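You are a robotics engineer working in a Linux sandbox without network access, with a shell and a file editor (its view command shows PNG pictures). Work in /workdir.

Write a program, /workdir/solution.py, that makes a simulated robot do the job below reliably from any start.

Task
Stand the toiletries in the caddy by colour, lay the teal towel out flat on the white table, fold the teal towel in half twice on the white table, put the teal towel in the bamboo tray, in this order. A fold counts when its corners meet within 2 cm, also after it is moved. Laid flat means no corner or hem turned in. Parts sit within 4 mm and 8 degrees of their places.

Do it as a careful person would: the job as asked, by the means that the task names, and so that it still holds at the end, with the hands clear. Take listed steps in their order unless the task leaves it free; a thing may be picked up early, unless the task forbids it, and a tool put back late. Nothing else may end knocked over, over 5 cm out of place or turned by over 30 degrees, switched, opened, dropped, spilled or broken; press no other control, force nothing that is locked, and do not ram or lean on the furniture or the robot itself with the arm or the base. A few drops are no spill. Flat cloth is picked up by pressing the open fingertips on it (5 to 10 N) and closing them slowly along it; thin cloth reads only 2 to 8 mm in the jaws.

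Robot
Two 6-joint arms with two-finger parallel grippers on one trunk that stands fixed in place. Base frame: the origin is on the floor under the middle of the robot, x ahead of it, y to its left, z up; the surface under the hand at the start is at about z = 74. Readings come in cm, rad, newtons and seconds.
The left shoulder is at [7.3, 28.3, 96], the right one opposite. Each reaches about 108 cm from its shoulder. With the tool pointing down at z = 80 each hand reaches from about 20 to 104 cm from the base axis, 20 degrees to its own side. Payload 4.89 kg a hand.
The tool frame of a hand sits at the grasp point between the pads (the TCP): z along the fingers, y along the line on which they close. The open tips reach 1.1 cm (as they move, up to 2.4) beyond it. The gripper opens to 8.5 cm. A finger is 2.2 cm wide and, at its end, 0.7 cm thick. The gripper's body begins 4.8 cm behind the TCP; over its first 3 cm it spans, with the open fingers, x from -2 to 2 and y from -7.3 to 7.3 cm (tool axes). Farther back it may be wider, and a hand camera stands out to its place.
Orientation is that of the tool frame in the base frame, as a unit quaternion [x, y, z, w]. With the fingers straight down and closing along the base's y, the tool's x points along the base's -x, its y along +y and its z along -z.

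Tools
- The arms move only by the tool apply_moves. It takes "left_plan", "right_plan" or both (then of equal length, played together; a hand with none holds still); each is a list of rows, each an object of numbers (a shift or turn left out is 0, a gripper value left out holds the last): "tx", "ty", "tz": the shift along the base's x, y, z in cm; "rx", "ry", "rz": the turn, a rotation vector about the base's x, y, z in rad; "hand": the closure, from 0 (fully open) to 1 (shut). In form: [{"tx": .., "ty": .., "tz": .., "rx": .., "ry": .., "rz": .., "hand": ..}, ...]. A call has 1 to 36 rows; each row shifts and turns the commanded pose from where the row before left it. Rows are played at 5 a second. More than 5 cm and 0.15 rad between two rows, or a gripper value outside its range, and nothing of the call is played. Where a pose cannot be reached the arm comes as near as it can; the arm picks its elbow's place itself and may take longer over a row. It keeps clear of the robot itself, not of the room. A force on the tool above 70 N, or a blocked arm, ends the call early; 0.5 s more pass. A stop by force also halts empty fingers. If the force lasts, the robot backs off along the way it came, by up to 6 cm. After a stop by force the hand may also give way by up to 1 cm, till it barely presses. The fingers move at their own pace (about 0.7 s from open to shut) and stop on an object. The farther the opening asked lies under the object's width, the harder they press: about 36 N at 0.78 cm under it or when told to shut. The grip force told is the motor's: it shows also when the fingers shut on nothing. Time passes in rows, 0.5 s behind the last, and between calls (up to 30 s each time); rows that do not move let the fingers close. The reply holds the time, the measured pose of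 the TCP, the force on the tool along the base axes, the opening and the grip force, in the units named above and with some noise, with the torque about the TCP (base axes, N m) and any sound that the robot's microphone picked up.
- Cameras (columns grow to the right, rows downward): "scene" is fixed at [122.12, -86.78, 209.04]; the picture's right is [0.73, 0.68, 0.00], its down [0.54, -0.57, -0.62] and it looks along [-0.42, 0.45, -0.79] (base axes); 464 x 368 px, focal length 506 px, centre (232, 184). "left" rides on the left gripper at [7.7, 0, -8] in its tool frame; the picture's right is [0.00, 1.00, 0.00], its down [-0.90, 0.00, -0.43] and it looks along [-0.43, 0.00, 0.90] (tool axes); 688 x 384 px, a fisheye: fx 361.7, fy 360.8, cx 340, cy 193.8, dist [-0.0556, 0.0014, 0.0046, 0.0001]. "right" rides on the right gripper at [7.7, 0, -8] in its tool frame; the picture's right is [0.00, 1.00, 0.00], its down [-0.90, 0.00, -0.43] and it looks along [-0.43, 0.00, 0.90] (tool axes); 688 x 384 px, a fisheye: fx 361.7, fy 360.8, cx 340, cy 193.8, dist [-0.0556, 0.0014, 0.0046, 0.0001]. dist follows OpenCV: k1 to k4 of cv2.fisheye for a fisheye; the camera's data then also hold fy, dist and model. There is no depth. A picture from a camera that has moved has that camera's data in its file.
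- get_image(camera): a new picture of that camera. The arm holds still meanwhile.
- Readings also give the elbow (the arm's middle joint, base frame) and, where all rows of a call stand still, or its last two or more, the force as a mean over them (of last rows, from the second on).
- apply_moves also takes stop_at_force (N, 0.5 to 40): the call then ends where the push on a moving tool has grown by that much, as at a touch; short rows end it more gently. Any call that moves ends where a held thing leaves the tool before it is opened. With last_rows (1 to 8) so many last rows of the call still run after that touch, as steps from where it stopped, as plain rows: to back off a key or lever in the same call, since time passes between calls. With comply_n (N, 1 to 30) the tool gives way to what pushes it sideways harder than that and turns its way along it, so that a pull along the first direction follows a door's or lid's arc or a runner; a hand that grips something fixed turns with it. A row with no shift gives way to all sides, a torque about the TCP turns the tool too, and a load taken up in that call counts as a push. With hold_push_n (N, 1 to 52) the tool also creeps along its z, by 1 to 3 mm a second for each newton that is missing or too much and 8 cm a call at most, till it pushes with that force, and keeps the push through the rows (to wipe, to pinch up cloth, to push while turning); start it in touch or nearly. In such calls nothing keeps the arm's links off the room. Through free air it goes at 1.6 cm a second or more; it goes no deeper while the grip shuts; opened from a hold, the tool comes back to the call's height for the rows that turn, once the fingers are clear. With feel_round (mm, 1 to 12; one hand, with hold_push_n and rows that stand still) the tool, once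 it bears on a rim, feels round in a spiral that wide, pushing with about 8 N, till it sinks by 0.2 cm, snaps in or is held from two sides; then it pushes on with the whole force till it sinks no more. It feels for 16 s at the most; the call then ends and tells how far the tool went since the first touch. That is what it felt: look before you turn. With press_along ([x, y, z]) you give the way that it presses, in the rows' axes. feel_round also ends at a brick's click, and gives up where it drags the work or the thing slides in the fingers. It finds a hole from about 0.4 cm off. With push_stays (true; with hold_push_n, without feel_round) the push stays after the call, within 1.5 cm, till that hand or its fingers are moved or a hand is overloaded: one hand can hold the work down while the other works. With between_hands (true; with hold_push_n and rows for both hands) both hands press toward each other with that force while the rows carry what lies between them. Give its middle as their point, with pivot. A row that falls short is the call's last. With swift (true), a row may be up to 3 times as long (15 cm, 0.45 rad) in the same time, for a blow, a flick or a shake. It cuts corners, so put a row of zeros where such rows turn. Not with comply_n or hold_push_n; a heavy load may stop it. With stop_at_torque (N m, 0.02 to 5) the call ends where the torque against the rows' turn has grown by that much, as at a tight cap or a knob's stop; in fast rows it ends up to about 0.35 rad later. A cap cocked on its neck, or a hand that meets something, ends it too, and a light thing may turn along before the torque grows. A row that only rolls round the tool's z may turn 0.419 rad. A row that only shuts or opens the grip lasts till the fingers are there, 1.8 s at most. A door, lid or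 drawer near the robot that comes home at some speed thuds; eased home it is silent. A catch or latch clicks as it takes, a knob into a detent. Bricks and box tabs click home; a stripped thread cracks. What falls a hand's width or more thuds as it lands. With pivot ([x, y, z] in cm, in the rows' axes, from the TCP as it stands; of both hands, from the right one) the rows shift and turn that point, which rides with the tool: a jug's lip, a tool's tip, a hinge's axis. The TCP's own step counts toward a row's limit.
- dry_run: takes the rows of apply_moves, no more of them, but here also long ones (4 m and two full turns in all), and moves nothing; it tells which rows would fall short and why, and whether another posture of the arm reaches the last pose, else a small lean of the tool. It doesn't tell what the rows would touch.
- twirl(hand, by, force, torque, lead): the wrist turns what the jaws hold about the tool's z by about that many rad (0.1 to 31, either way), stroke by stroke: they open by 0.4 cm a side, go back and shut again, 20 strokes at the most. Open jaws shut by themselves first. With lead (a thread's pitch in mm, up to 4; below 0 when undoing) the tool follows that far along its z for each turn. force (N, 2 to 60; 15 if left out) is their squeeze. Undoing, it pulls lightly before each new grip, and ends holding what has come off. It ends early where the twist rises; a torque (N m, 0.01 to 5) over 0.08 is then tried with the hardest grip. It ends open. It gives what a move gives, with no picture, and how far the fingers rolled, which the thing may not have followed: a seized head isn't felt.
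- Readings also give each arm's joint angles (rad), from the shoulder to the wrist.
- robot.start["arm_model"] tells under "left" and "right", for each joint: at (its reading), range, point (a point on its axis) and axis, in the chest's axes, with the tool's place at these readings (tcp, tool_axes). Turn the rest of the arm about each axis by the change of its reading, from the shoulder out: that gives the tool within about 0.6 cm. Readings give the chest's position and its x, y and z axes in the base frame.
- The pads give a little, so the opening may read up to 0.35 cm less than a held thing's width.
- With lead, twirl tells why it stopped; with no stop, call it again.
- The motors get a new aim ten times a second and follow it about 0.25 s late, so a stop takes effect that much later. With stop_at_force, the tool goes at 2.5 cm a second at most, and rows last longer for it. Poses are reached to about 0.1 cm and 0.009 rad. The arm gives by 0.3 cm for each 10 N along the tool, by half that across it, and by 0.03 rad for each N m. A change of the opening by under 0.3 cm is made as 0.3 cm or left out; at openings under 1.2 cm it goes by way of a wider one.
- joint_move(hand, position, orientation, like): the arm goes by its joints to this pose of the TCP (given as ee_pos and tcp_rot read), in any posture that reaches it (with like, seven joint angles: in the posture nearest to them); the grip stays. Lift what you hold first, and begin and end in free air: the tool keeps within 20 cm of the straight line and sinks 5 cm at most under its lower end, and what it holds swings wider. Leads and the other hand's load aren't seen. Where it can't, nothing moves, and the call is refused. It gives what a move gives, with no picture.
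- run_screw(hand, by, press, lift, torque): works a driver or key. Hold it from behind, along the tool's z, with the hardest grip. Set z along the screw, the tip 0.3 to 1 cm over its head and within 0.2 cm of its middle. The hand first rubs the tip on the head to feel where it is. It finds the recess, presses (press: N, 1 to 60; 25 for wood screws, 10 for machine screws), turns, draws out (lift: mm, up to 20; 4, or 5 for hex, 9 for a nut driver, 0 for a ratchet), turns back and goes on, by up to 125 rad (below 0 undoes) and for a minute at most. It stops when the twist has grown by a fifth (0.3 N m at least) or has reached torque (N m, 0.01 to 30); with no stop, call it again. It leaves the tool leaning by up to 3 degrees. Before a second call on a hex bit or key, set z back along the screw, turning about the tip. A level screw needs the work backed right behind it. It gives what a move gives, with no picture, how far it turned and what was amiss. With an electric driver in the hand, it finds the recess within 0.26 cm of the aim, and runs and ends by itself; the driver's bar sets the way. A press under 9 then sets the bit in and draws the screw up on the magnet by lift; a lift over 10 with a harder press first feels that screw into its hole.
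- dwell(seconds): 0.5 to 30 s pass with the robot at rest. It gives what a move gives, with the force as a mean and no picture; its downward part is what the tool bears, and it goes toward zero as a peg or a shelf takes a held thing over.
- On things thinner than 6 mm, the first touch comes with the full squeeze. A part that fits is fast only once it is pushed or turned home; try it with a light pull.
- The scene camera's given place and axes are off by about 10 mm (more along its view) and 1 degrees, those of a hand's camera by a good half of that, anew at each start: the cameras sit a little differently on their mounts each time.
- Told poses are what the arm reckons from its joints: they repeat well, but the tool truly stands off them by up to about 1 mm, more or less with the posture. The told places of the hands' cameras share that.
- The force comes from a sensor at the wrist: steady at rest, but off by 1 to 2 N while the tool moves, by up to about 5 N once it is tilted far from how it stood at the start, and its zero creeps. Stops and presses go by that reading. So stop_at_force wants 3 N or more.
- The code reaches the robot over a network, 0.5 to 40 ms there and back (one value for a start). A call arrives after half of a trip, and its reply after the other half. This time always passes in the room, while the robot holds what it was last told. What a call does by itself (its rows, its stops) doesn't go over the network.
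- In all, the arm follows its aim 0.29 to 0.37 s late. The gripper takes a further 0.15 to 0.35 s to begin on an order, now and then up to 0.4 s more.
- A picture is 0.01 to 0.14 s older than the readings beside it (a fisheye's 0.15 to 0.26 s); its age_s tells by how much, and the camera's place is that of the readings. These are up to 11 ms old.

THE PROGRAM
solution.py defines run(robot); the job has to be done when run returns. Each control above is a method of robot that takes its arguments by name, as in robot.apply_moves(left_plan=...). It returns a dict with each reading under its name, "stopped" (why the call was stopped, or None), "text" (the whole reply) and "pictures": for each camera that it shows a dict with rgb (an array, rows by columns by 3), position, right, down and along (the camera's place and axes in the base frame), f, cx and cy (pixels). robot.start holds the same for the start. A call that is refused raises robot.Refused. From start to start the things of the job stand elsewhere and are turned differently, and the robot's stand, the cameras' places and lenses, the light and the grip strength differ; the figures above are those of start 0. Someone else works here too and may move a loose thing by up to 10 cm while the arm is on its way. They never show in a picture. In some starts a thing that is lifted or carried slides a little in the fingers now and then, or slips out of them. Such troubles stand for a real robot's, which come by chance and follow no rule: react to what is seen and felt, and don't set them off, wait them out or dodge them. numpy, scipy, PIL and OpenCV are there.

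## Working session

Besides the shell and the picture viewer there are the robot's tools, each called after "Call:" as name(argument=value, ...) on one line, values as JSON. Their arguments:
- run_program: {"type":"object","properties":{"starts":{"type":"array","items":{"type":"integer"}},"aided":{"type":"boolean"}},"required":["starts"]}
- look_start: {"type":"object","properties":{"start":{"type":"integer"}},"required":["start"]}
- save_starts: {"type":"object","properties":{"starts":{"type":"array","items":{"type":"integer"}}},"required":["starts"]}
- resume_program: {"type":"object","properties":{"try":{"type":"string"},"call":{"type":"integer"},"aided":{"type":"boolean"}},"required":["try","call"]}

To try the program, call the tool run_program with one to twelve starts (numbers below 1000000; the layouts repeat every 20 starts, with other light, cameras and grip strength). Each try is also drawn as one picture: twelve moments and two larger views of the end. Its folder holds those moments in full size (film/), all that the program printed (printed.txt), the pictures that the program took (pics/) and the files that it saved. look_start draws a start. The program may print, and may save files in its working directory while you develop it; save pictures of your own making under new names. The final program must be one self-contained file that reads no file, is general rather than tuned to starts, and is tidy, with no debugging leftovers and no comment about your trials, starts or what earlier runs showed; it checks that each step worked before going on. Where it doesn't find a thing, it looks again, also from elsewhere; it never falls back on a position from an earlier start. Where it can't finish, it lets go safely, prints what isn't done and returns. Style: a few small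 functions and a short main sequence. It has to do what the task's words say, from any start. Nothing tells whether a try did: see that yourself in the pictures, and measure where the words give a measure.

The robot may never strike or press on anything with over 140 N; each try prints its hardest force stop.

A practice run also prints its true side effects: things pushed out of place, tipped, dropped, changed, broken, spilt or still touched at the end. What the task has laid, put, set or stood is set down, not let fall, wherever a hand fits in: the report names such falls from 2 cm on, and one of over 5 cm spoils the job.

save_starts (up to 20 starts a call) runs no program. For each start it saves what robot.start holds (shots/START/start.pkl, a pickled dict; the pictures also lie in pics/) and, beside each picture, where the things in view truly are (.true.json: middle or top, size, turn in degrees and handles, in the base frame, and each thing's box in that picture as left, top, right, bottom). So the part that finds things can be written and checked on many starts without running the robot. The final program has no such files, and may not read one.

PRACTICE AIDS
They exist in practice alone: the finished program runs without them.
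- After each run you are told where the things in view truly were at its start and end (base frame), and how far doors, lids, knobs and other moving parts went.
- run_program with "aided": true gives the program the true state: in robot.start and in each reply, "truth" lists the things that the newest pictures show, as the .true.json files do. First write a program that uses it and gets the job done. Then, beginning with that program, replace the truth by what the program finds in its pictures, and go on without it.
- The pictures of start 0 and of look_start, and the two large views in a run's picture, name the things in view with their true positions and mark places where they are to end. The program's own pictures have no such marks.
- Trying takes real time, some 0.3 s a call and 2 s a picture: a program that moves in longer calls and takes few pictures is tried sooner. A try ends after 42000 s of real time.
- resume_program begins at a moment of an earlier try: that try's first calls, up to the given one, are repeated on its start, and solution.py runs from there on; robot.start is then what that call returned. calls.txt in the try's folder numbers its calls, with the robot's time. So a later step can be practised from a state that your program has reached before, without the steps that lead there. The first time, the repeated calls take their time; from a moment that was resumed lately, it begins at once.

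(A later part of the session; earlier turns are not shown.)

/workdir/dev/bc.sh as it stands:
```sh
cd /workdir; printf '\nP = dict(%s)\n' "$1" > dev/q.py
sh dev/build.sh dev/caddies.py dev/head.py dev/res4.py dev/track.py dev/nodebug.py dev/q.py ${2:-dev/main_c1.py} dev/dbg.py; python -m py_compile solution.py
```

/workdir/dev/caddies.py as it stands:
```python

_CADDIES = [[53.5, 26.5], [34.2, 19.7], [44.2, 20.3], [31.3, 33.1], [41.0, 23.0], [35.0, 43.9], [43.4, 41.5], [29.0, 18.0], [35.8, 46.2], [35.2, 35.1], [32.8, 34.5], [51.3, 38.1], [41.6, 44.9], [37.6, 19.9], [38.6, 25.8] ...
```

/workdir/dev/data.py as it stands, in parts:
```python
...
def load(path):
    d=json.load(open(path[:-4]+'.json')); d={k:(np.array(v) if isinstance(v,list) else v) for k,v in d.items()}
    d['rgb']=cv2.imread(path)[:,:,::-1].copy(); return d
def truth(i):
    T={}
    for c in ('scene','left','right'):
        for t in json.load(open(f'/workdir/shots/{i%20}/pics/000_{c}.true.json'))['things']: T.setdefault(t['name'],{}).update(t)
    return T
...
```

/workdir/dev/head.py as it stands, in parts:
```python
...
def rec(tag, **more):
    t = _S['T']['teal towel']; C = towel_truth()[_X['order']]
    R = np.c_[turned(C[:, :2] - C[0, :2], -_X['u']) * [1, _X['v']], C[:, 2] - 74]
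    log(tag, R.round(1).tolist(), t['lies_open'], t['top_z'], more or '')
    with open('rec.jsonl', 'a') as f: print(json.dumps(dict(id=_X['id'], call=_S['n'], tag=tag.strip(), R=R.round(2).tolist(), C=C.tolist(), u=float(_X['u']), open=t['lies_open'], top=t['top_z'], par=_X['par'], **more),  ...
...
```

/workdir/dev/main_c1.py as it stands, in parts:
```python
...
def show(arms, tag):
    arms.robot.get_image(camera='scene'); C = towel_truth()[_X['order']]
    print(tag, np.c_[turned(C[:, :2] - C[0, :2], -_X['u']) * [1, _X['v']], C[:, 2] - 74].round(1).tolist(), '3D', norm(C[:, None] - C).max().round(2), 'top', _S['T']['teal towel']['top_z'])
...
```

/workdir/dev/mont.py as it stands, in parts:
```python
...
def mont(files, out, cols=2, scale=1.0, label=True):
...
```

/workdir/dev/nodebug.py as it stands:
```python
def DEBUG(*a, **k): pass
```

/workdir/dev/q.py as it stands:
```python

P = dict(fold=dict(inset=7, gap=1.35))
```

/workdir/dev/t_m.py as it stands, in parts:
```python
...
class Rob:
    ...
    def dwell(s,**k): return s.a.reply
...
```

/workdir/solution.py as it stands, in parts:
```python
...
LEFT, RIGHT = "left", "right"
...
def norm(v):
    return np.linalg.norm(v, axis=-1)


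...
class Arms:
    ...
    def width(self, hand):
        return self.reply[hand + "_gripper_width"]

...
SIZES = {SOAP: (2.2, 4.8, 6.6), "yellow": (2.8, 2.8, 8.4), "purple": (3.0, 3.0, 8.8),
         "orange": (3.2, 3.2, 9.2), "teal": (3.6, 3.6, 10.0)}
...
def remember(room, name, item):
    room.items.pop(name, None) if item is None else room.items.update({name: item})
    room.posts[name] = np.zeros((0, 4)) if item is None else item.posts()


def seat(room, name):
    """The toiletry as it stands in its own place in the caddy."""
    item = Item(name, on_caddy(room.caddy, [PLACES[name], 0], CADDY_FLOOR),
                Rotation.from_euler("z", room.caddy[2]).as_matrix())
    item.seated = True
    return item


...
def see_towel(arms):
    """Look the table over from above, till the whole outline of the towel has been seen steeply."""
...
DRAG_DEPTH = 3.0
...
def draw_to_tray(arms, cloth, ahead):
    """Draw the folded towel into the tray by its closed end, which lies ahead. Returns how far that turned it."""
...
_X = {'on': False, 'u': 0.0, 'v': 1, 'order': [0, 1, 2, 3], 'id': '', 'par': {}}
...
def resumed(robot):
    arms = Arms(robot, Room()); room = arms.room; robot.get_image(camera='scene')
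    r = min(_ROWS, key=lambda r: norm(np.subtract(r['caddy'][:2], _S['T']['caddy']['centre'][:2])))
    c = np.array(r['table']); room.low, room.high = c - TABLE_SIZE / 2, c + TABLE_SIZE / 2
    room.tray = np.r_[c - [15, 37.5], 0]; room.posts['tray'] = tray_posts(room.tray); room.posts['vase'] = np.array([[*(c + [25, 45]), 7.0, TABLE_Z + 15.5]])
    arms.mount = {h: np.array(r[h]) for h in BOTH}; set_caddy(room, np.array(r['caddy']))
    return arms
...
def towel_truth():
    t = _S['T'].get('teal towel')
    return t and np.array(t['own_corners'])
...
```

Call:
resume_program(try="049_start107", call=335, aided=true)

```text
start 107: the program ran to its end; ended at 649 s after 29 calls; force stops 0; side effects: none; picture: runs/053_start107/film.png
truly, at the start (base frame, cm): caddy middle [29.0, 18.0, 75.8], turned -79.0 degrees; shampoo miniature middle [42.7, 16.0, 79.0], turned -145.0 degrees; shower gel miniature middle [60.9, 14.6, 78.6], turned 176.0 degrees; lotion miniature middle [54.1, 32.6, 78.4], turned -131.0 degrees; after-sun miniature middle [45.1, 48.3, 78.2], turned -141.0 degrees; wrapped soap middle [67.1, 38.8, 77.3], turned -115.0 degrees; teal towel middle [42.8, -8.0, 76.1], its own corners [[38.9, 2.6, 74.6], [35.0, -7.4, 74.5], [31.5, -17.1, 74.5], [41.9, 0.3, 80.9]], 27% lying open; white table top [55.0, -5.0, 74.0], turned -90.0 degrees; bamboo tray top [40.0, -42.5, 74.5], turned -90.0 degrees; round vase middle [80.0, 40.0, 81.6], turned -90.0 degrees; bamboo tray middle [40.0, -42.5, 75.2], turned -90.0 degrees
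truly, at the end (base frame, cm): caddy middle [29.0, 18.0, 75.8], turned -79.0 degrees; shampoo miniature middle [26.9, 27.8, 79.8], turned -146.0 degrees; shower gel miniature middle [28.0, 23.0, 79.4], turned 176.0 degrees; lotion miniature middle [29.0, 18.0, 79.2], turned -131.0 degrees; after-sun miniature middle [30.0, 13.1, 79.0], turned -141.0 degrees; wrapped soap middle [31.0, 8.3, 78.1], turned -79.0 degrees; teal towel middle [60.1, 8.8, 75.2], its own corners [[66.8, 18.7, 74.8], [65.6, 18.6, 74.3], [66.3, 18.4, 76.2], [66.8, 19.4, 75.5]], 27% lying open; white table top [55.0, -5.0, 74.0], turned -90.0 degrees; bamboo tray top [40.0, -42.5, 74.5], turned -90.0 degrees; round vase middle [80.0, 40.0, 81.6], turned -90.0 degrees
roll 0.8
down [[0.0, -0.0, 0.3], [0.2, 1.2, 0.9], [-1.5, 1.1, 5.0], [-4.0, 0.2, 4.2]] 3D 5.59 top 79.5
done [[0.0, -0.0, 0.3], [0.1, 1.2, 0.8], [0.8, 1.2, 1.5], [-0.2, 0.7, 2.2]] 3D 2.03 top 78.0
end [[0.0, -0.0, 0.3], [0.1, 1.2, 0.8], [0.8, 1.2, 1.5], [-0.2, 0.7, 2.2]] 3D 2.03 top 78.0
```

```bash
cd /workdir && sh dev/bc.sh "roll=1.1, fold=dict(height=2.5)"
```

```text
(no output)
```

Call:
resume_program(try="049_start107", call=335, aided=true)

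```text
start 107: the program ran to its end; ended at 650 s after 29 calls; force stops 0; side effects: none; picture: runs/054_start107/film.png
truly, at the start (base frame, cm): caddy middle [29.0, 18.0, 75.8], turned -79.0 degrees; shampoo miniature middle [42.7, 16.0, 79.0], turned -145.0 degrees; shower gel miniature middle [60.9, 14.6, 78.6], turned 176.0 degrees; lotion miniature middle [54.1, 32.6, 78.4], turned -131.0 degrees; after-sun miniature middle [45.1, 48.3, 78.2], turned -141.0 degrees; wrapped soap middle [67.1, 38.8, 77.3], turned -115.0 degrees; teal towel middle [42.8, -8.0, 76.1], its own corners [[38.9, 2.6, 74.6], [35.0, -7.4, 74.5], [31.5, -17.1, 74.5], [41.9, 0.3, 80.9]], 27% lying open; white table top [55.0, -5.0, 74.0], turned -90.0 degrees; bamboo tray top [40.0, -42.5, 74.5], turned -90.0 degrees; round vase middle [80.0, 40.0, 81.6], turned -90.0 degrees; bamboo tray middle [40.0, -42.5, 75.2], turned -90.0 degrees
truly, at the end (base frame, cm): caddy middle [29.0, 18.0, 75.8], turned -79.0 degrees; shampoo miniature middle [26.9, 27.8, 79.8], turned -146.0 degrees; shower gel miniature middle [28.0, 23.0, 79.4], turned 176.0 degrees; lotion miniature middle [29.0, 18.0, 79.2], turned -131.0 degrees; after-sun miniature middle [30.0, 13.1, 79.0], turned -141.0 degrees; wrapped soap middle [31.0, 8.3, 78.1], turned -79.0 degrees; teal towel middle [59.9, 8.7, 75.2], its own corners [[66.8, 18.4, 74.7], [65.6, 18.2, 74.3], [66.0, 18.5, 76.1], [66.6, 19.2, 75.2]], 27% lying open; white table top [55.0, -5.0, 74.0], turned -90.0 degrees; bamboo tray top [40.0, -42.5, 74.5], turned -90.0 degrees; round vase middle [80.0, 40.0, 81.6], turned -90.0 degrees
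roll 1.1
down [[0.0, -0.0, 0.3], [0.1, 1.2, 0.9], [0.8, 0.7, 2.8], [-3.3, 0.2, 4.2]] 3D 5.11 top 79.3
done [[0.0, -0.0, 0.3], [0.2, 1.2, 0.7], [1.0, 1.0, 1.2], [0.3, 0.4, 2.1]] 3D 1.87 top 77.9
end [[0.0, -0.0, 0.3], [0.2, 1.2, 0.7], [1.0, 1.0, 1.2], [0.3, 0.4, 2.1]] 3D 1.87 top 77.9
```

```bash
cd /workdir && sh dev/bc.sh "fold=dict(inset=7, gap=1.35)"
```

```text
(no output)
```

Call:
resume_program(try="049_start107", call=335, aided=true)

```text
start 107: the program ran to its end; ended at 652 s after 29 calls; force stops 0; side effects: none; picture: runs/055_start107/film.png
truly, at the start (base frame, cm): caddy middle [29.0, 18.0, 75.8], turned -79.0 degrees; shampoo miniature middle [42.7, 16.0, 79.0], turned -145.0 degrees; shower gel miniature middle [60.9, 14.6, 78.6], turned 176.0 degrees; lotion miniature middle [54.1, 32.6, 78.4], turned -131.0 degrees; after-sun miniature middle [45.1, 48.3, 78.2], turned -141.0 degrees; wrapped soap middle [67.1, 38.8, 77.3], turned -115.0 degrees; teal towel middle [42.8, -8.0, 76.1], its own corners [[38.9, 2.6, 74.6], [35.0, -7.4, 74.5], [31.5, -17.1, 74.5], [41.9, 0.3, 80.9]], 27% lying open; white table top [55.0, -5.0, 74.0], turned -90.0 degrees; bamboo tray top [40.0, -42.5, 74.5], turned -90.0 degrees; round vase middle [80.0, 40.0, 81.6], turned -90.0 degrees; bamboo tray middle [40.0, -42.5, 75.2], turned -90.0 degrees
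truly, at the end (base frame, cm): caddy middle [29.0, 18.0, 75.8], turned -79.0 degrees; shampoo miniature middle [26.9, 27.8, 79.8], turned -146.0 degrees; shower gel miniature middle [28.0, 23.0, 79.4], turned 176.0 degrees; lotion miniature middle [29.0, 18.0, 79.2], turned -131.0 degrees; after-sun miniature middle [30.0, 13.1, 79.0], turned -141.0 degrees; wrapped soap middle [31.0, 8.3, 78.1], turned -79.0 degrees; teal towel middle [59.9, 8.9, 75.2], its own corners [[66.7, 18.8, 74.7], [65.6, 18.6, 74.3], [65.9, 18.5, 76.0], [66.2, 19.5, 75.3]], 27% lying open; white table top [55.0, -5.0, 74.0], turned -90.0 degrees; bamboo tray top [40.0, -42.5, 74.5], turned -90.0 degrees; round vase middle [80.0, 40.0, 81.6], turned -90.0 degrees
roll 0.8
down [[0.0, -0.0, 0.3], [0.2, 1.1, 0.8], [0.0, 0.6, 3.7], [-3.0, 0.0, 4.6]] 3D 5.24 top 79.1
done [[0.0, -0.0, 0.3], [0.2, 1.1, 0.7], [0.9, 0.6, 1.3], [-0.1, 0.3, 2.0]] 3D 1.73 top 77.9
end [[0.0, -0.0, 0.3], [0.2, 1.1, 0.7], [0.9, 0.6, 1.3], [-0.1, 0.3, 2.0]] 3D 1.73 top 77.9
```

```bash
cd /workdir && cp dev/solution_final1.py solution.py && cat dev/data.py | head -30; cat dev/mont.py; cat > dev/cyc.py <<'EOF'
import sys; sys.path.insert(0,'/workdir/dev')
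import json,glob,numpy as np,cv2
from data import truth
def closeups(s):
    T=truth(s%20); tb=[t for n,t in T.items() if 'table' in n][0]; c=np.array(tb.get('centre',tb.get('top'))[:2]); tray=c-[15,37.5]
    fs=sorted(glob.glob(f'/workdir/runs/{sys.argv[1]}_start{s}/pics/*.json'),key=lambda f:int(f.split('/')[-1].split('_')[0])); out=[]
    for f in fs:
        j=json.load(open(f)); p=np.array(j['position']); a=np.array(j['along'])
        if a[2]<-0.88 and 95<p[2]<104:
            im=cv2.imread(f[:-4]+'png'); h=cv2.cvtColor(im,cv2.COLOR_BGR2HSV); teal=((abs(h[...,0].astype(int)-90)<12)&(h[...,1]>70))
            if 0.06<teal.mean() and 0.1<teal[100:210,285:395].mean()<0.45 and p[2]>97.5: out.append((f,'T' if abs(p[1]-tray[1])<14 else 'f',im))
    return out
for s in map(int,sys.argv[2:]):
    o=closeups(s); print(s,' '.join(f.split('/')[-1].split('_')[0]+k for f,k,_ in o))
ims=[cv2.putText(cv2.resize(im[60:260,240:440].copy(),(200,200)),f.split('/')[-1].split('_')[0]+k,(2,14),0,0.5,(0,0,255),1) for f,k,im in o][:48]
while len(ims)%8: ims.append(0*ims[0])
cv2.imwrite('/workdir/dev/m.png',np.vstack([np.hstack(ims[i:i+8]) for i in range(0,len(ims),8)]))
EOF
python3 dev/cyc.py 051 112 113 114 115 116 117 118 119 120 121 122 123
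```

```text
import glob, json, numpy as np, cv2
def load(path):
    d=json.load(open(path[:-4]+'.json')); d={k:(np.array(v) if isinstance(v,list) else v) for k,v in d.items()}
    d['rgb']=cv2.imread(path)[:,:,::-1].copy(); return d
def truth(i):
    T={}
    for c in ('scene','left','right'):
        for t in json.load(open(f'/workdir/shots/{i%20}/pics/000_{c}.true.json'))['things']: T.setdefault(t['name'],{}).update(t)
    return T
def pics(run,i,cam=''): return sorted(glob.glob(f'/workdir/runs/{run}_start{i}/pics/*{cam}.png'))
NAMES={'teal':'shampoo miniature','orange':'shower gel miniature','purple':'lotion miniature','yellow':'after-sun miniature','pink':'wrapped soap'}
import sys, cv2, numpy as np, os
def mont(files, out, cols=2, scale=1.0, label=True):
    ims=[]
    for f in files:
        im=cv2.imread(f) if isinstance(f,str) else f
        if scale!=1: im=cv2.resize(im,None,fx=scale,fy=scale,interpolation=cv2.INTER_AREA if scale<1 else cv2.INTER_CUBIC)
        if label and isinstance(f,str):
            cv2.putText(im,os.path.basename(f)[:-4],(3,14),0,0.5,(0,0,0),3); cv2.putText(im,os.path.basename(f)[:-4],(3,14),0,0.5,(0,255,255),1)
        ims.append(im)
    H=max(i.shape[0] for i in ims); W=max(i.shape[1] for i in ims)
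    rows=(len(ims)+cols-1)//cols
    M=np.zeros((rows*H,cols*W,3),np.uint8)
    for k,i in enumerate(ims): M[k//cols*H:k//cols*H+i.shape[0],k%cols*W:k%cols*W+i.shape[1]]=i
    cv2.imwrite(out,M)
if __name__=='__main__':
    mont(sys.argv[4:],sys.argv[1],int(sys.argv[2]),float(sys.argv[3]))
112 367f 374f 399f 434T
113 234f 366f 372f 398f 434T 649f 655f 680f 715T
114 364f 371f 396f 432T
115 539f 545f 571f 606T
116 498f 504f 529f 565T
117 424f 928f 934f 959f 994T 1265f 1271f 1475f 1481f 1505f 1540T
118 355f 362f 387f 529f 535f 560f 595T
119 242f 551f 557f 582f 617T 893f 899f 923f 958T 1176f 1182f 1207f 1241T
120 365f 465T 471f 496f 528T
121 395f 401f 426f 649f 655f 681f 716T 925f 931f 957f 1177f 1183f 1208f 1242T
122 219f 241f 382f 388f 413f 449T
123 980f 987f 1012f 1051T 1355f 1361f 1913f 1919f 1943f 1982T 2144f 2150f 2174f 2212T 2471f 2477f 2501f 2540T 2790f 2796f 2820f 2859T 3027f 3033f 3058f 3096T 3234f 3240f 3265f 3303T
```

View /workdir/dev/m.png

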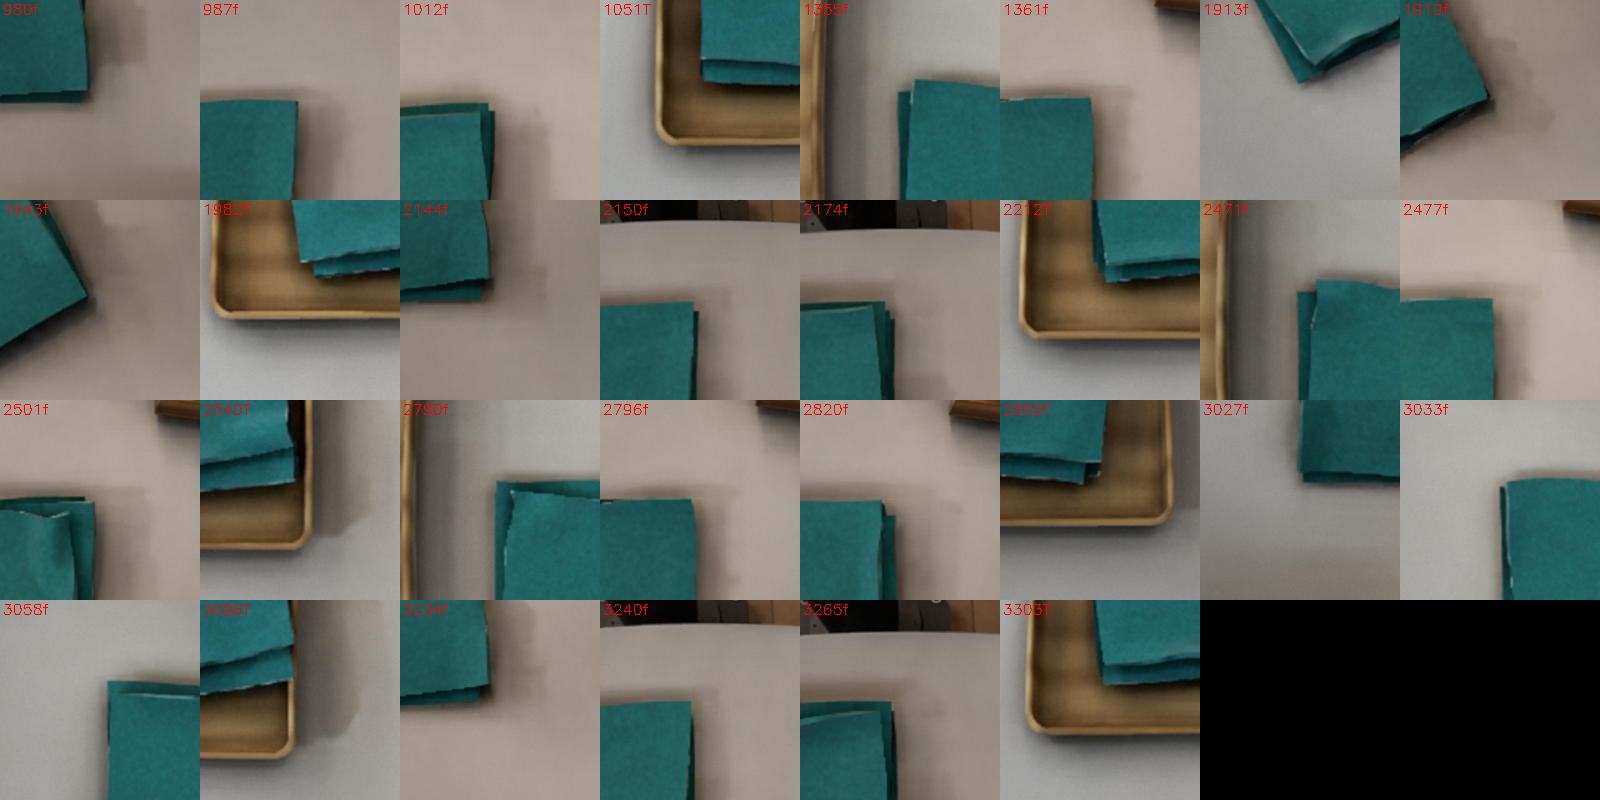

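```bash
cd /workdir && cat > dev/zs5.py <<'EOF'
import json,glob,sys,numpy as np,collections
for f in sorted(glob.glob('runs/04[29]*/rec.jsonl')):
    P={}
    for l in open(f):
        r=json.loads(l); P[r['tag']]=r
        if r['tag']=='3done' and '3before' in P:
            g=lambda t:np.array(P[t]['R'])[1:,:2]
            s=lambda a:' '.join('%4.1f'%v for v in a[:,0])+' /'+' '.join('%4.1f'%v for v in a[:,1])
            line=f"{f[5:8]} {f[14:-10]} {r['call']:4} top{P['3before']['top']-74:.1f} u{np.degrees(P['3before']['u'])%360:4.0f} B {s(g('3before'))} "
            if '3pinched' in P: line+=f"dP {s(g('3pinched')-g('3before'))[:14]} w{P['3pinched']['w'][0]:.1f} g{P['3pinched']['g'][0]:.0f} "
            print(line+f"dE {s(g('3done')-g('3before'))}"); P={}
EOF
python3 dev/zs5.py
```

```text
042 76  492 top3.9 u 186 B  0.9  1.4  1.2 /-0.5 -0.1 -0.7 dP -0.1 -0.1 -0.1 w0.8 g40 dE  0.2  0.1 -0.1 /-0.2 -0.1  0.2
042 76  723 top3.7 u  90 B  0.3  0.5 -0.3 /-0.3 -0.1  0.7 dP  0.0  0.0 -0.1 w0.9 g40 dE  0.0  0.1 -0.3 /-0.1 -0.4 -0.4
042 77  661 top3.8 u 179 B  0.4  1.0  0.6 / 0.2 -0.3 -0.5 dP  0.1  0.1  0.0 w0.9 g29 dE  0.0 -0.0 -0.3 /-0.1 -0.0  0.4
042 78  451 top4.0 u  90 B  0.2  0.9 -0.3 / 0.3  0.1 -0.2 dP  0.0  0.0 -0.1 w0.8 g30 dE -0.2 -0.3 -0.3 /-0.3 -0.5 -0.2
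042 78  682 top3.7 u 185 B  0.0  0.3  0.1 /-0.6 -0.1 -0.9 dP  0.0  0.1  0.0 w0.9 g26 dE  0.3  0.1  0.1 /-0.1 -0.1  0.4
042 78  873 top3.9 u 181 B  0.1  0.0  0.2 /-0.0  0.7 -0.0 dP  0.0  0.0 -0.1 w0.9 g37 dE  0.0 -0.5 -0.5 / 0.0  0.0  0.3
042 79  517 top4.0 u 180 B  0.7  1.0  0.9 / 1.0  0.3 -0.2 dP  0.0  0.0 -0.1 w0.9 g29 dE -0.1 -0.1 -0.3 /-0.3 -0.2  0.2
042 79  842 top4.0 u  74 B -0.1  0.6 -0.0 / 0.4  0.2 -0.2 dP  0.0  0.0 -0.3 w0.9 g34 dE -0.3 -0.3 -1.6 /-0.1  0.0  0.8
042 79 1219 top4.1 u  90 B  0.3  1.0 -0.1 / 1.0  0.6  0.3 dP  0.0  0.0 -0.3 w0.8 g26 dE -0.6 -0.6 -1.6 / 0.0  0.2  0.7
042 80  890 top4.1 u 181 B  0.4  0.5  0.2 / 0.2  0.1 -0.4 dP -0.0  0.0 -0.1 w0.8 g34 dE  0.2  0.4 -0.3 /-0.3 -0.7 -0.2
042 81  548 top4.4 u 195 B  0.3  0.7  0.2 /-2.1 -0.4 -0.4 dP  0.0 -0.0  0.0 w1.1 g14 dE -0.1 -0.2 -0.6 / 0.2  0.1  0.6
042 81  902 top3.2 u 180 B  0.4  1.6  1.0 / 0.1 -0.5 -0.3 dP  0.0  0.0 -0.1 w1.1 g16 dE  0.0  0.3 -0.1 /-0.1 -0.2 -0.1
042 81 1210 top3.9 u 181 B  0.2  0.7 -0.7 / 0.8  0.1  0.1 dP -0.1 -0.1 -0.1 w1.1 g15 dE -0.2 -0.2 -0.2 /-0.2 -0.0  0.2
042 82  430 top3.5 u 180 B  0.4  0.8  0.1 / 0.3 -0.9  0.0 dP  0.1  0.0  0.0 w0.8 g31 dE -0.1 -0.4 -0.7 /-0.3 -0.4  0.7
042 82  803 top3.8 u 187 B -0.3 -0.1  0.1 / 0.3 -0.4 -0.4 dP  0.1  0.1 -0.2 w0.8 g21 dE  0.1  0.2 -0.7 /-0.3 -0.4  0.5
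042 82 1018 top4.0 u 180 B  0.2  0.8 -0.4 / 0.9  0.6  0.5 dP  0.0 -0.1 -0.4 w0.8 g21 dE -0.3 -0.3 -1.0 / 0.0  0.2  0.9
042 83  673 top4.1 u 195 B  0.6  1.2  0.8 /-0.2  0.5 -0.1 dP  0.1  0.0  0.0 w1.0 g23 dE  0.2  0.1 -0.2 /-0.2 -0.4 -0.0
042 83 1007 top4.1 u  90 B  0.1  0.8  0.3 /-1.0  0.2  0.5 dP  0.1  0.0 -0.1 w1.0 g23 dE -0.1 -0.1 -0.4 / 0.0  0.1  0.2
042 83 1356 top4.0 u 179 B  0.9  1.8  0.8 /-0.7 -0.8 -0.6 dP  0.0  0.0 -0.1 w1.0 g16 dE -0.3 -0.4 -0.5 / 0.1  0.0  0.3
042 84  415 top4.0 u 182 B  0.0  0.3 -0.2 /-1.2 -0.3 -0.1 dP  0.0 -0.1  0.0 w0.9 g27 dE -0.2 -0.7 -0.5 /-0.2  0.0  0.4
042 84  747 top3.9 u  73 B  0.1  0.7  0.1 /-0.5 -0.8 -0.2 dP  0.0  0.0  0.0 w0.8 g25 dE  0.3  0.1 -2.0 /-0.1 -0.2  1.6
042 84 1064 top3.9 u 179 B  0.3  0.6  0.5 / 0.9  1.4  0.4 dP  0.0 -0.1 -0.1 w1.0 g19 dE  0.2 -0.2 -0.3 /-0.3 -0.1  0.2
042 85  436 top4.3 u 182 B  1.2  1.4  1.1 /-0.3 -0.2 -1.1 dP  0.0  0.0  0.0 w1.1 g21 dE  0.0 -0.1 -0.3 /-0.3 -0.2  0.0
042 85  654 top3.6 u  89 B  0.4  0.3 -0.0 /-0.3 -0.3 -0.6 dP -0.1 -0.1  0.0 w1.0 g20 dE  0.0  0.1  0.4 / 0.0 -0.1  0.1
042 86  406 top3.5 u 180 B  0.1  1.2  0.3 / 0.1 -1.1  0.0 dP  0.0 -0.1 -0.2 w1.1 g13 dE -0.1 -0.5 -1.0 /-0.2 -0.3 -0.1
042 86  767 top4.1 u 177 B  0.2  0.4  0.3 / 0.3  0.7  0.0 dP -0.1  0.0 -0.2 w0.9 g21 dE  0.1 -0.7 -1.2 /-0.3 -0.0  0.1
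042 87  868 top3.9 u 191 B  0.3  0.8 -0.0 / 1.4  1.7  1.4 dP  0.0  0.0 -0.3 w0.8 g40 dE -0.3 -0.4 -0.9 /-0.2 -0.3  0.0
042 87 1090 top4.5 u 166 B -0.1 -0.1 -0.6 /-1.5 -0.3 -0.5 dP  0.0 -0.1 -0.4 w0.7 g28 dE -0.1 -0.1 -1.7 /-0.2 -0.0  2.0
042 87 1312 top3.7 u 166 B  0.7  0.8  0.3 / 0.1 -0.3 -0.6 dP  0.0  0.0 -0.1 w0.8 g39 dE  0.0  0.2  0.1 /-0.3 -0.5 -0.1
049 100  550 top3.5 u 181 B  0.6  0.9  0.6 / 0.6  0.3 -0.3 dE  0.2  0.2 -0.1 /-0.6 -0.7 -0.2
049 101  409 top4.3 u 178 B  0.6  0.8  0.6 /-1.0  0.3 -0.2 dE  0.5  0.4 -0.6 /-0.7 -0.8 -0.3
049 101  944 top3.7 u 194 B  0.5  1.1  0.7 / 0.4  0.3  0.2 dE -0.4 -0.2 -0.7 /-0.0 -0.1  0.4
049 102  442 top4.2 u 180 B  0.2  0.2 -0.5 / 0.4  0.2 -0.2 dE  0.2  0.5  0.6 / 0.0  0.0  0.2
049 103 1063 top3.6 u 179 B  0.7  1.6  1.0 / 0.5  0.3  0.3 dE -0.4 -0.0 -0.8 /-0.2 -0.5  0.2
049 103 1388 top3.3 u  91 B  0.6  1.2  0.1 / 0.4  0.1  0.3 dE -0.2 -0.4 -0.3 /-0.4 -0.5 -0.4
049 104  431 top3.8 u 180 B  0.5  1.1  0.5 / 0.5  0.2 -0.0 dE -0.4 -0.5 -1.4 / 0.1  0.1  0.7
049 104  849 top4.0 u  75 B  0.3  1.0 -0.0 / 0.4 -0.1 -0.4 dE -0.4 -0.5 -0.9 / 0.1  0.2  0.7
049 105  578 top3.7 u  88 B  0.1  0.2  0.0 / 0.3  0.6  0.2 dE -0.1 -0.1 -0.4 / 0.0  0.1  0.4
049 106  373 top3.6 u 181 B  0.2  0.3 -0.4 / 0.7  0.7  0.1 dE -0.1  0.0 -0.6 /-0.7 -1.1 -0.4
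049 106  549 top3.8 u  90 B  0.3  1.3  1.0 / 0.1 -0.0 -1.0 dE  0.2  0.1 -0.1 /-0.1 -0.2 -0.0
049 107  392 top3.9 u  90 B  0.2  0.8  0.1 / 1.1  1.0  0.2 dE -0.2 -0.2 -0.5 /-0.3 -0.4  0.1
049 108  400 top4.1 u 180 B  0.5  0.6  0.1 / 0.4  0.6  0.4 dE -0.1  0.0 -0.4 /-0.2 -0.2 -0.1
049 109  419 top3.5 u 179 B  0.2  0.4 -0.0 / 0.7  0.6 -0.2 dE  0.1  0.2 -0.2 /-0.3 -0.7 -0.1
049 110  615 top3.9 u 180 B  0.3  0.6 -0.3 / 0.1 -0.2 -0.0 dE -0.1 -0.1 -0.1 /-0.3 -0.6 -0.4
049 111  400 top3.8 u 180 B  0.1  0.6  0.4 / 0.5 -0.1 -0.6 dE  0.2 -0.1 -0.8 /-0.4 -0.5  0.4
```

```bash
cd /workdir && cat > dev/zs6.py <<'EOF'
import json,glob,sys,numpy as np,collections
rows=[]
for f in sorted(glob.glob('runs/04[12]*/rec.jsonl')):
    P={}
    for l in open(f):
        r=json.loads(l); P[r['tag']]=r
        if r['tag']=='3done' and all(k in P for k in('3before','3pinched','3runin','3down')):
            g=lambda t:np.array(P[t]['R'])[3,0]
            b=g('3before'); rows.append((g('3done')-b,f"{f[5:8]} {f[14:-10]} {r['call']:4} {r['par'].get('d3','')} {r['par'].get('gap3','')} top{P['3before']['top']-74:.1f} tipz {P['3pinched']['pose'][0][2]-74:.1f} w {P['3pinched']['w'][0]:.2f} {P['3runin']['w'][0]:.2f} {P['3down']['w'][0]:.2f} turn {P['3runin'].get('turn',0):.1f} | "+' '.join('%5.1f'%(g(t)-b) for t in('3pinched','3runin','3down','3done'))+f" top {r['top']-74.5:.1f}")); P={}
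for _,l in sorted(rows): print(l)
EOF
python3 dev/zs6.py; python3 - <<'EOF'
import sys; sys.path.insert(0,'/workdir/dev')
import glob
from mont import mont
fs=sorted(glob.glob('/workdir/runs/051_start123/pics/*.png'),key=lambda f:int(f.split('/')[-1].split('_')[0]))
n=lambda f:int(f.split('/')[-1].split('_')[0])
mont([f for f in fs if n(f) in (1012,1051,2501,2540,3058,3096)],'/workdir/dev/m.png',2,1.0)
EOF
```

```text
041 68  592 2.3 0.0 top3.7 tipz 1.2 w 0.80 0.40 0.40 turn 3.2 |  -1.0  -2.3  -2.6  -2.6 top 3.8
041 64  860 2.3 1.1 top3.5 tipz 1.0 w 1.24 1.04 1.04 turn 3.0 |  -0.8  -1.3  -2.5  -2.5 top 3.6
042 84  747   top3.9 tipz 1.4 w 0.77 0.48 0.44 turn 3.0 |   0.0  -0.0  -2.0  -2.0 top 3.6
041 64  647 2.3 0.0 top3.6 tipz 1.1 w 0.65 0.41 0.41 turn 2.5 |  -0.9  -1.0  -1.9  -1.9 top 3.8
042 87 1090   top4.5 tipz 1.2 w 0.72 0.60 0.47 turn 2.9 |  -0.4  -1.9  -1.8  -1.7 top 4.0
041 72  786 3.0 1.1 top4.0 tipz 1.2 w 1.16 1.05 1.05 turn 2.5 |  -0.1  -0.2  -1.7  -1.6 top 4.3
042 79 1219   top4.1 tipz 1.2 w 0.80 0.72 0.68 turn 2.5 |  -0.3  -0.7  -1.7  -1.6 top 3.8
042 79  842   top4.0 tipz 1.2 w 0.92 0.84 0.84 turn 2.9 |  -0.3  -0.4  -1.6  -1.6 top 3.8
041 67  422 2.3 1.1 top3.9 tipz 1.0 w 1.29 1.12 1.12 turn 2.6 |  -0.4  -1.2  -1.4  -1.4 top 3.8
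041 73  738 2.3 1.1 top3.8 tipz 1.1 w 1.21 0.99 0.99 turn 3.1 |  -0.2   0.2  -1.4  -1.4 top 3.6
041 66  576 2.3 0.0 top4.1 tipz 1.3 w 0.64 0.49 0.49 turn 3.2 |  -0.2  -0.6  -1.2  -1.2 top 3.9
042 86  767   top4.1 tipz 1.3 w 0.89 0.63 0.63 turn 3.1 |  -0.2  -0.2  -1.2  -1.2 top 4.2
041 74  868 3.0 0.0 top3.9 tipz 1.2 w 0.88 0.76 0.72 turn 3.2 |  -0.3  -1.0  -1.2  -1.1 top 3.9
041 69  847 3.0 0.0 top4.2 tipz 1.3 w 0.88 0.72 0.68 turn 3.1 |  -0.2  -0.9  -1.1  -1.1 top 4.4
041 75  732 3.0 0.0 top3.4 tipz 1.1 w 1.05 0.80 0.77 turn 2.8 |  -0.0  -0.4  -1.1  -1.1 top 3.4
041 74  412 3.0 1.1 top4.0 tipz 1.2 w 1.20 1.00 1.00 turn 2.9 |  -0.2  -0.4  -1.1  -1.0 top 3.8
041 71  819 2.3 0.0 top4.0 tipz 1.2 w 0.90 0.61 0.58 turn 3.2 |  -0.3  -0.9  -1.0  -1.0 top 4.0
042 86  406   top3.5 tipz 1.1 w 1.11 0.81 0.78 turn 3.2 |  -0.2  -0.5  -1.1  -1.0 top 3.8
042 82 1018   top4.0 tipz 1.3 w 0.76 0.68 0.64 turn 3.1 |  -0.4  -0.7  -1.1  -1.0 top 3.7
042 87  868   top3.9 tipz 1.1 w 0.75 0.68 0.65 turn 3.4 |  -0.3  -0.6  -1.0  -0.9 top 3.6
041 73  487 3.0 0.0 top4.0 tipz 1.2 w 0.96 0.81 0.81 turn 3.2 |  -0.3  -0.6  -0.9  -0.9 top 3.8
041 69  412 3.0 0.0 top3.7 tipz 1.2 w 0.81 0.68 0.68 turn 3.2 |  -0.2  -0.7  -1.0  -0.9 top 3.5
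041 70  555 2.3 0.0 top3.8 tipz 1.3 w 0.84 0.72 0.72 turn 3.1 |  -0.4  -0.4  -0.9  -0.8 top 4.1
041 70  777 3.0 0.0 top3.6 tipz 1.2 w 0.88 0.84 0.80 turn 2.5 |   0.0  -0.0  -0.8  -0.7 top 3.7
041 66  860 3.0 0.0 top3.6 tipz 1.2 w 1.04 0.75 0.72 turn 3.1 |  -0.2   0.1  -0.6  -0.7 top 3.2
042 82  430   top3.5 tipz 1.3 w 0.80 0.60 0.56 turn 3.2 |   0.0  -0.6  -0.7  -0.7 top 3.3
042 82  803   top3.8 tipz 1.3 w 0.76 0.64 0.64 turn 3.3 |  -0.2  -0.7  -0.8  -0.7 top 3.7
042 81  548   top4.4 tipz 1.1 w 1.05 0.77 0.73 turn 3.4 |   0.0  -0.5  -0.6  -0.6 top 4.1
042 83 1356   top4.0 tipz 1.2 w 0.96 0.75 0.75 turn 3.2 |  -0.1  -0.4  -0.5  -0.5 top 3.8
041 68  405 2.3 0.0 top3.6 tipz 1.2 w 0.76 0.40 0.40 turn 3.2 |   0.1   0.1  -0.5  -0.5 top 3.6
042 78  873   top3.9 tipz 1.3 w 0.93 0.75 0.75 turn 3.2 |  -0.1  -0.1  -0.6  -0.5 top 3.8
042 84  415   top4.0 tipz 1.2 w 0.88 0.77 0.71 turn 3.2 |   0.0  -0.2  -0.6  -0.5 top 3.9
041 74  651 2.3 0.0 top4.2 tipz 1.2 w 0.88 0.72 0.72 turn 2.7 |  -0.1  -0.4  -0.6  -0.4 top 4.0
041 64  438 3.0 0.0 top4.6 tipz 1.1 w 0.92 0.83 0.83 turn 3.2 |  -0.1  -0.2  -0.5  -0.4 top 4.4
041 65  422 3.0 0.0 top3.6 tipz 1.3 w 0.86 0.76 0.72 turn 3.2 |  -0.1   0.0  -0.5  -0.4 top 3.3
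042 83 1007   top4.1 tipz 1.2 w 0.96 0.85 0.85 turn 2.8 |  -0.1  -0.1  -0.5  -0.4 top 3.6
041 67  665 3.0 1.1 top4.5 tipz 1.1 w 1.29 1.15 1.15 turn 3.2 |  -0.2  -0.5  -0.4  -0.3 top 4.2
042 84 1064   top3.9 tipz 1.2 w 1.04 0.77 0.77 turn 3.2 |  -0.1  -0.2  -0.4  -0.3 top 3.5
042 76  723   top3.7 tipz 1.2 w 0.87 0.75 0.75 turn 2.4 |  -0.1  -0.0  -0.3  -0.3 top 3.8
042 80  890   top4.1 tipz 1.2 w 0.84 0.68 0.68 turn 3.2 |  -0.1  -0.3  -0.3  -0.3 top 3.9
042 79  517   top4.0 tipz 1.2 w 0.88 0.72 0.72 turn 3.2 |  -0.1  -0.3  -0.4  -0.3 top 3.8
042 78  451   top4.0 tipz 1.3 w 0.84 0.72 0.69 turn 2.8 |  -0.1  -0.1  -0.4  -0.3 top 3.9
042 77  661   top3.8 tipz 1.2 w 0.88 0.73 0.73 turn 3.2 |   0.0  -0.3  -0.3  -0.3 top 3.6
042 85  436   top4.3 tipz 1.0 w 1.12 0.79 0.79 turn 3.2 |   0.0   0.1  -0.4  -0.3 top 4.0
042 83  673   top4.1 tipz 1.3 w 1.04 0.81 0.75 turn 3.4 |   0.0  -0.2  -0.2  -0.2 top 4.0
042 81 1210   top3.9 tipz 1.1 w 1.08 0.80 0.77 turn 3.2 |  -0.1  -0.2  -0.3  -0.2 top 3.6
041 71  426 2.3 0.0 top3.6 tipz 1.2 w 0.93 0.80 0.77 turn 3.2 |  -0.1  -0.1  -0.1  -0.1 top 3.4
042 76  492   top3.9 tipz 1.2 w 0.84 0.72 0.67 turn 3.2 |  -0.1   0.2  -0.2  -0.1 top 3.8
042 81  902   top3.2 tipz 1.3 w 1.05 0.80 0.80 turn 3.1 |  -0.1  -0.3  -0.1  -0.1 top 3.4
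041 72  529 3.0 0.0 top3.9 tipz 1.3 w 0.89 0.76 0.73 turn 2.4 |   0.1  -0.1   0.0   0.0 top 3.8
041 68  805 2.3 0.0 top4.0 tipz 1.1 w 0.84 0.61 0.63 turn 3.1 |  -0.1  -0.7  -0.0   0.1 top 3.8
042 78  682   top3.7 tipz 1.3 w 0.87 0.72 0.72 turn 3.2 |   0.0   0.1  -0.1   0.1 top 3.5
042 87 1312   top3.7 tipz 1.2 w 0.75 0.65 0.65 turn 2.9 |  -0.1  -0.4   0.0   0.1 top 3.6
041 72 1021 2.3 0.0 top3.9 tipz 1.4 w 0.97 0.59 0.49 turn 2.4 |  -0.1  -0.4   0.3   0.3 top 3.4
042 85  654   top3.6 tipz 1.2 w 1.01 0.79 0.76 turn 2.5 |   0.0  -0.2   0.4   0.4 top 3.7
```

View /workdir/dev/m.png

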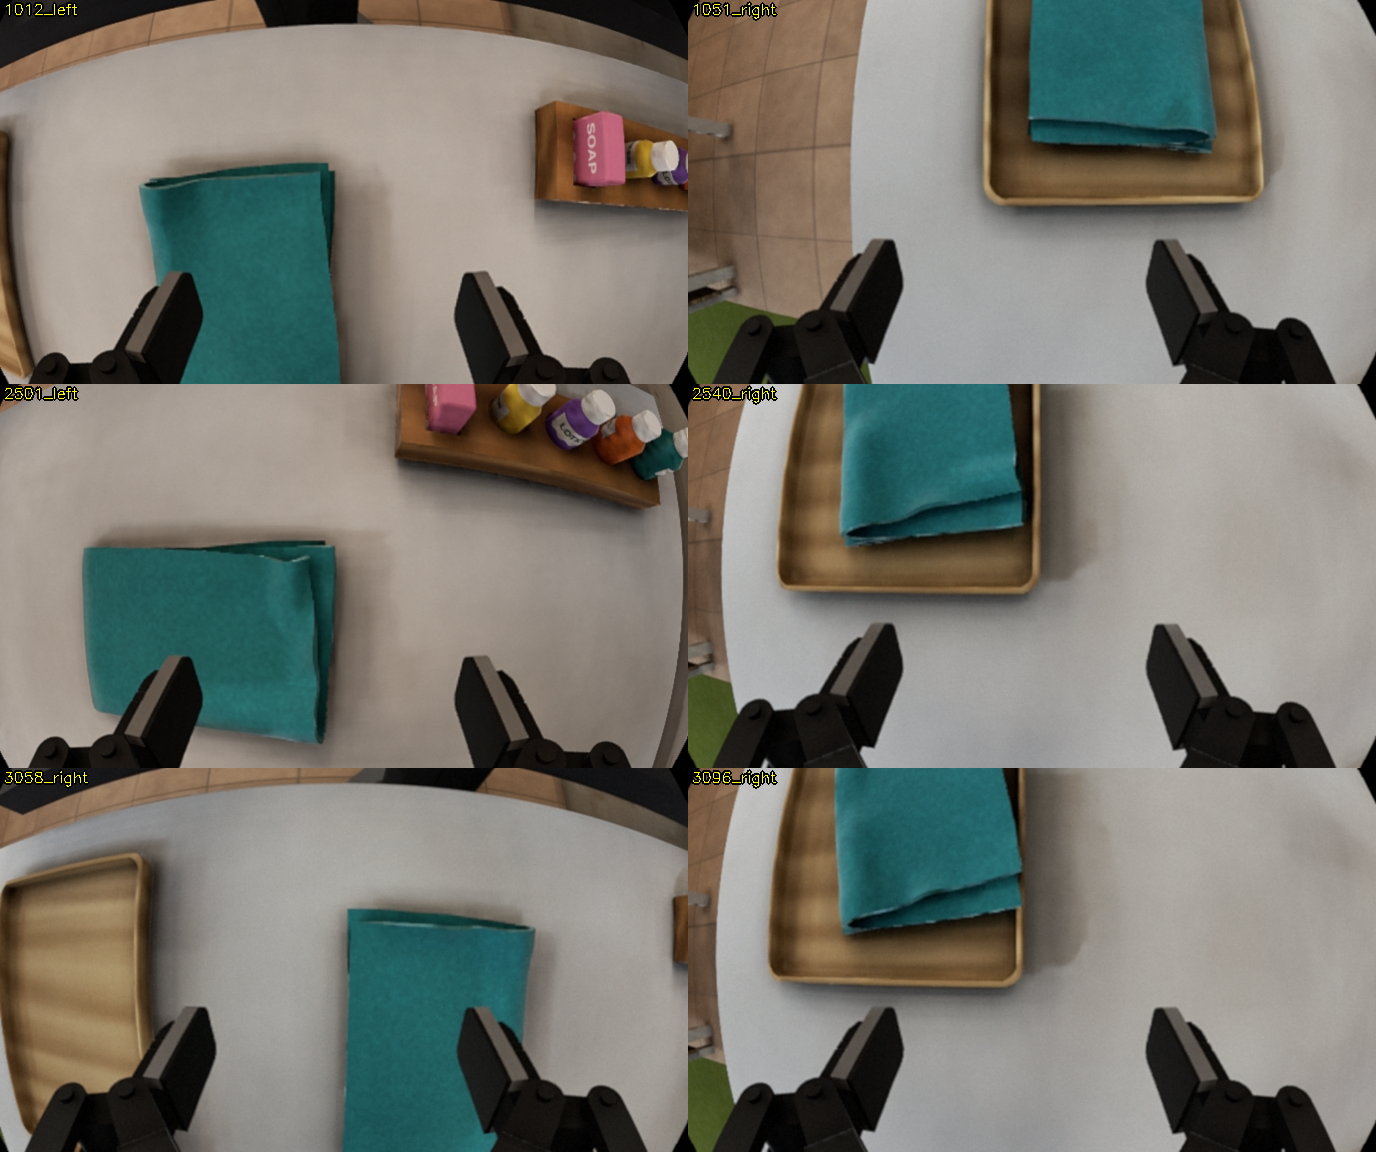

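```bash
cd /workdir && cat > dev/zs7.py <<'EOF'
import json,glob,sys,numpy as np,collections,re
for f in sorted(glob.glob('runs/03[2-9]*/rec.jsonl')+glob.glob('runs/040*/rec.jsonl')+glob.glob('runs/02*/rec.jsonl')):
    P={}
    for l in open(f):
        r=json.loads(l); P[r['tag']]=r
        if r['tag']=='3done' and ('3before' in P or '2done' in P):
            g=lambda t:np.array(P[t]['R'])[1:,0]; b=g('3before' if '3before' in P else '2done')
            q=re.findall(r'^Q\.update.*|^Q = \{.+\}|^DRAG_DEPTH.*',open(f[:-9]+'solution.py').read(),re.M)
            print(f[5:17],r['par'] if len(str(r['par']))<120 else '',q[-1:] ,[(t,(g(t)-b).round(1).tolist(),P[t].get('w')) for t in('3pinched','3done') if t in P]); P={}
EOF
python3 dev/zs7.py | cut -c1-330; cat >> dev/main_c1.py <<'EOF'
_fold_run = run
def run(robot):
    if 'd3' not in P: return _fold_run(robot)
    global DRAG_DEPTH, DEBUG
    arms = resumed(robot); DRAG_DEPTH = P['d3']
    for k in SIZES: remember(arms.room, k, seat(arms.room, k))
    first, second = [(0, 1.57), (-1.57, -3.14), (1.56, 3.13), (1.58, -3.13)][int(np.argmin([norm(r['caddy'] - arms.room.caddy) for r in _ROWS]))]
    _X.update(order=list(np.argsort(towel_truth()[:, 2])), u=second, v=np.sign(np.sin(first - second)))
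    def DEBUG(arms, tag, hands, **k): print(arms.width(RIGHT), arms.pose[RIGHT].round(1)); show(arms, tag); arms.robot.get_image(camera='right')
    draw_to_tray(arms, see_towel(arms), second + np.pi); robot.dwell(seconds=2); show(arms, 'done')
EOF
sh dev/bc.sh "d3=4.5"; tail -2 runs/055_start107/calls.txt
```

```text
020_start38/ {} [] [('3pinched', [-0.1, 0.0, -0.0], [0.76]), ('3done', [1.4, 1.9, 1.3], None)]
021_start38/ {} [] [('3pinched', [1.1, 0.9, 0.5], [1.32]), ('3done', [-0.2, -0.2, -0.6], None)]
029_start38/  [] [('3pinched', [-0.3, -0.4, 0.1], [1.68]), ('3done', [0.3, 0.3, -0.2], None)]
033_start38/ {} [] [('3pinched', [0.8, 1.0, 1.3], [1.64]), ('3done', [0.5, 0.2, 0.2], None)]
034_start38/ {} [] [('3pinched', [1.7, 1.8, 0.4], [1.56]), ('3done', [1.0, 1.5, 0.4], None)]
036_start38/ {} [] [('3pinched', [0.0, 0.0, -0.1], [1.56]), ('3done', [-1.4, 0.0, -0.5], None)]
037_start38/ {} [] [('3pinched', [-0.4, 0.2, -1.2], [1.68]), ('3done', [1.1, 1.1, 1.4], None)]
038_start38/ {} ['Q.update(z3=3.0, roll3=-0.35, slide3=0.3)'] [('3pinched', [0.3, 1.1, -0.8], [1.56]), ('3done', [19.5, 19.3, 19.2], None)]
039_start38/ {} ['DRAG_DEPTH = 3.0'] [('3pinched', [0.0, 0.0, -0.2], [1.04]), ('3done', [-0.5, -0.4, -1.0], None)]
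040_start38/ {} ['DRAG_DEPTH = 3.0'] [('3pinched', [0.0, 0.0, -0.2], [1.0]), ('3done', [-0.2, 0.2, -0.9], None)]
363 652.1 s get_image
364 652.1 s get_image
```

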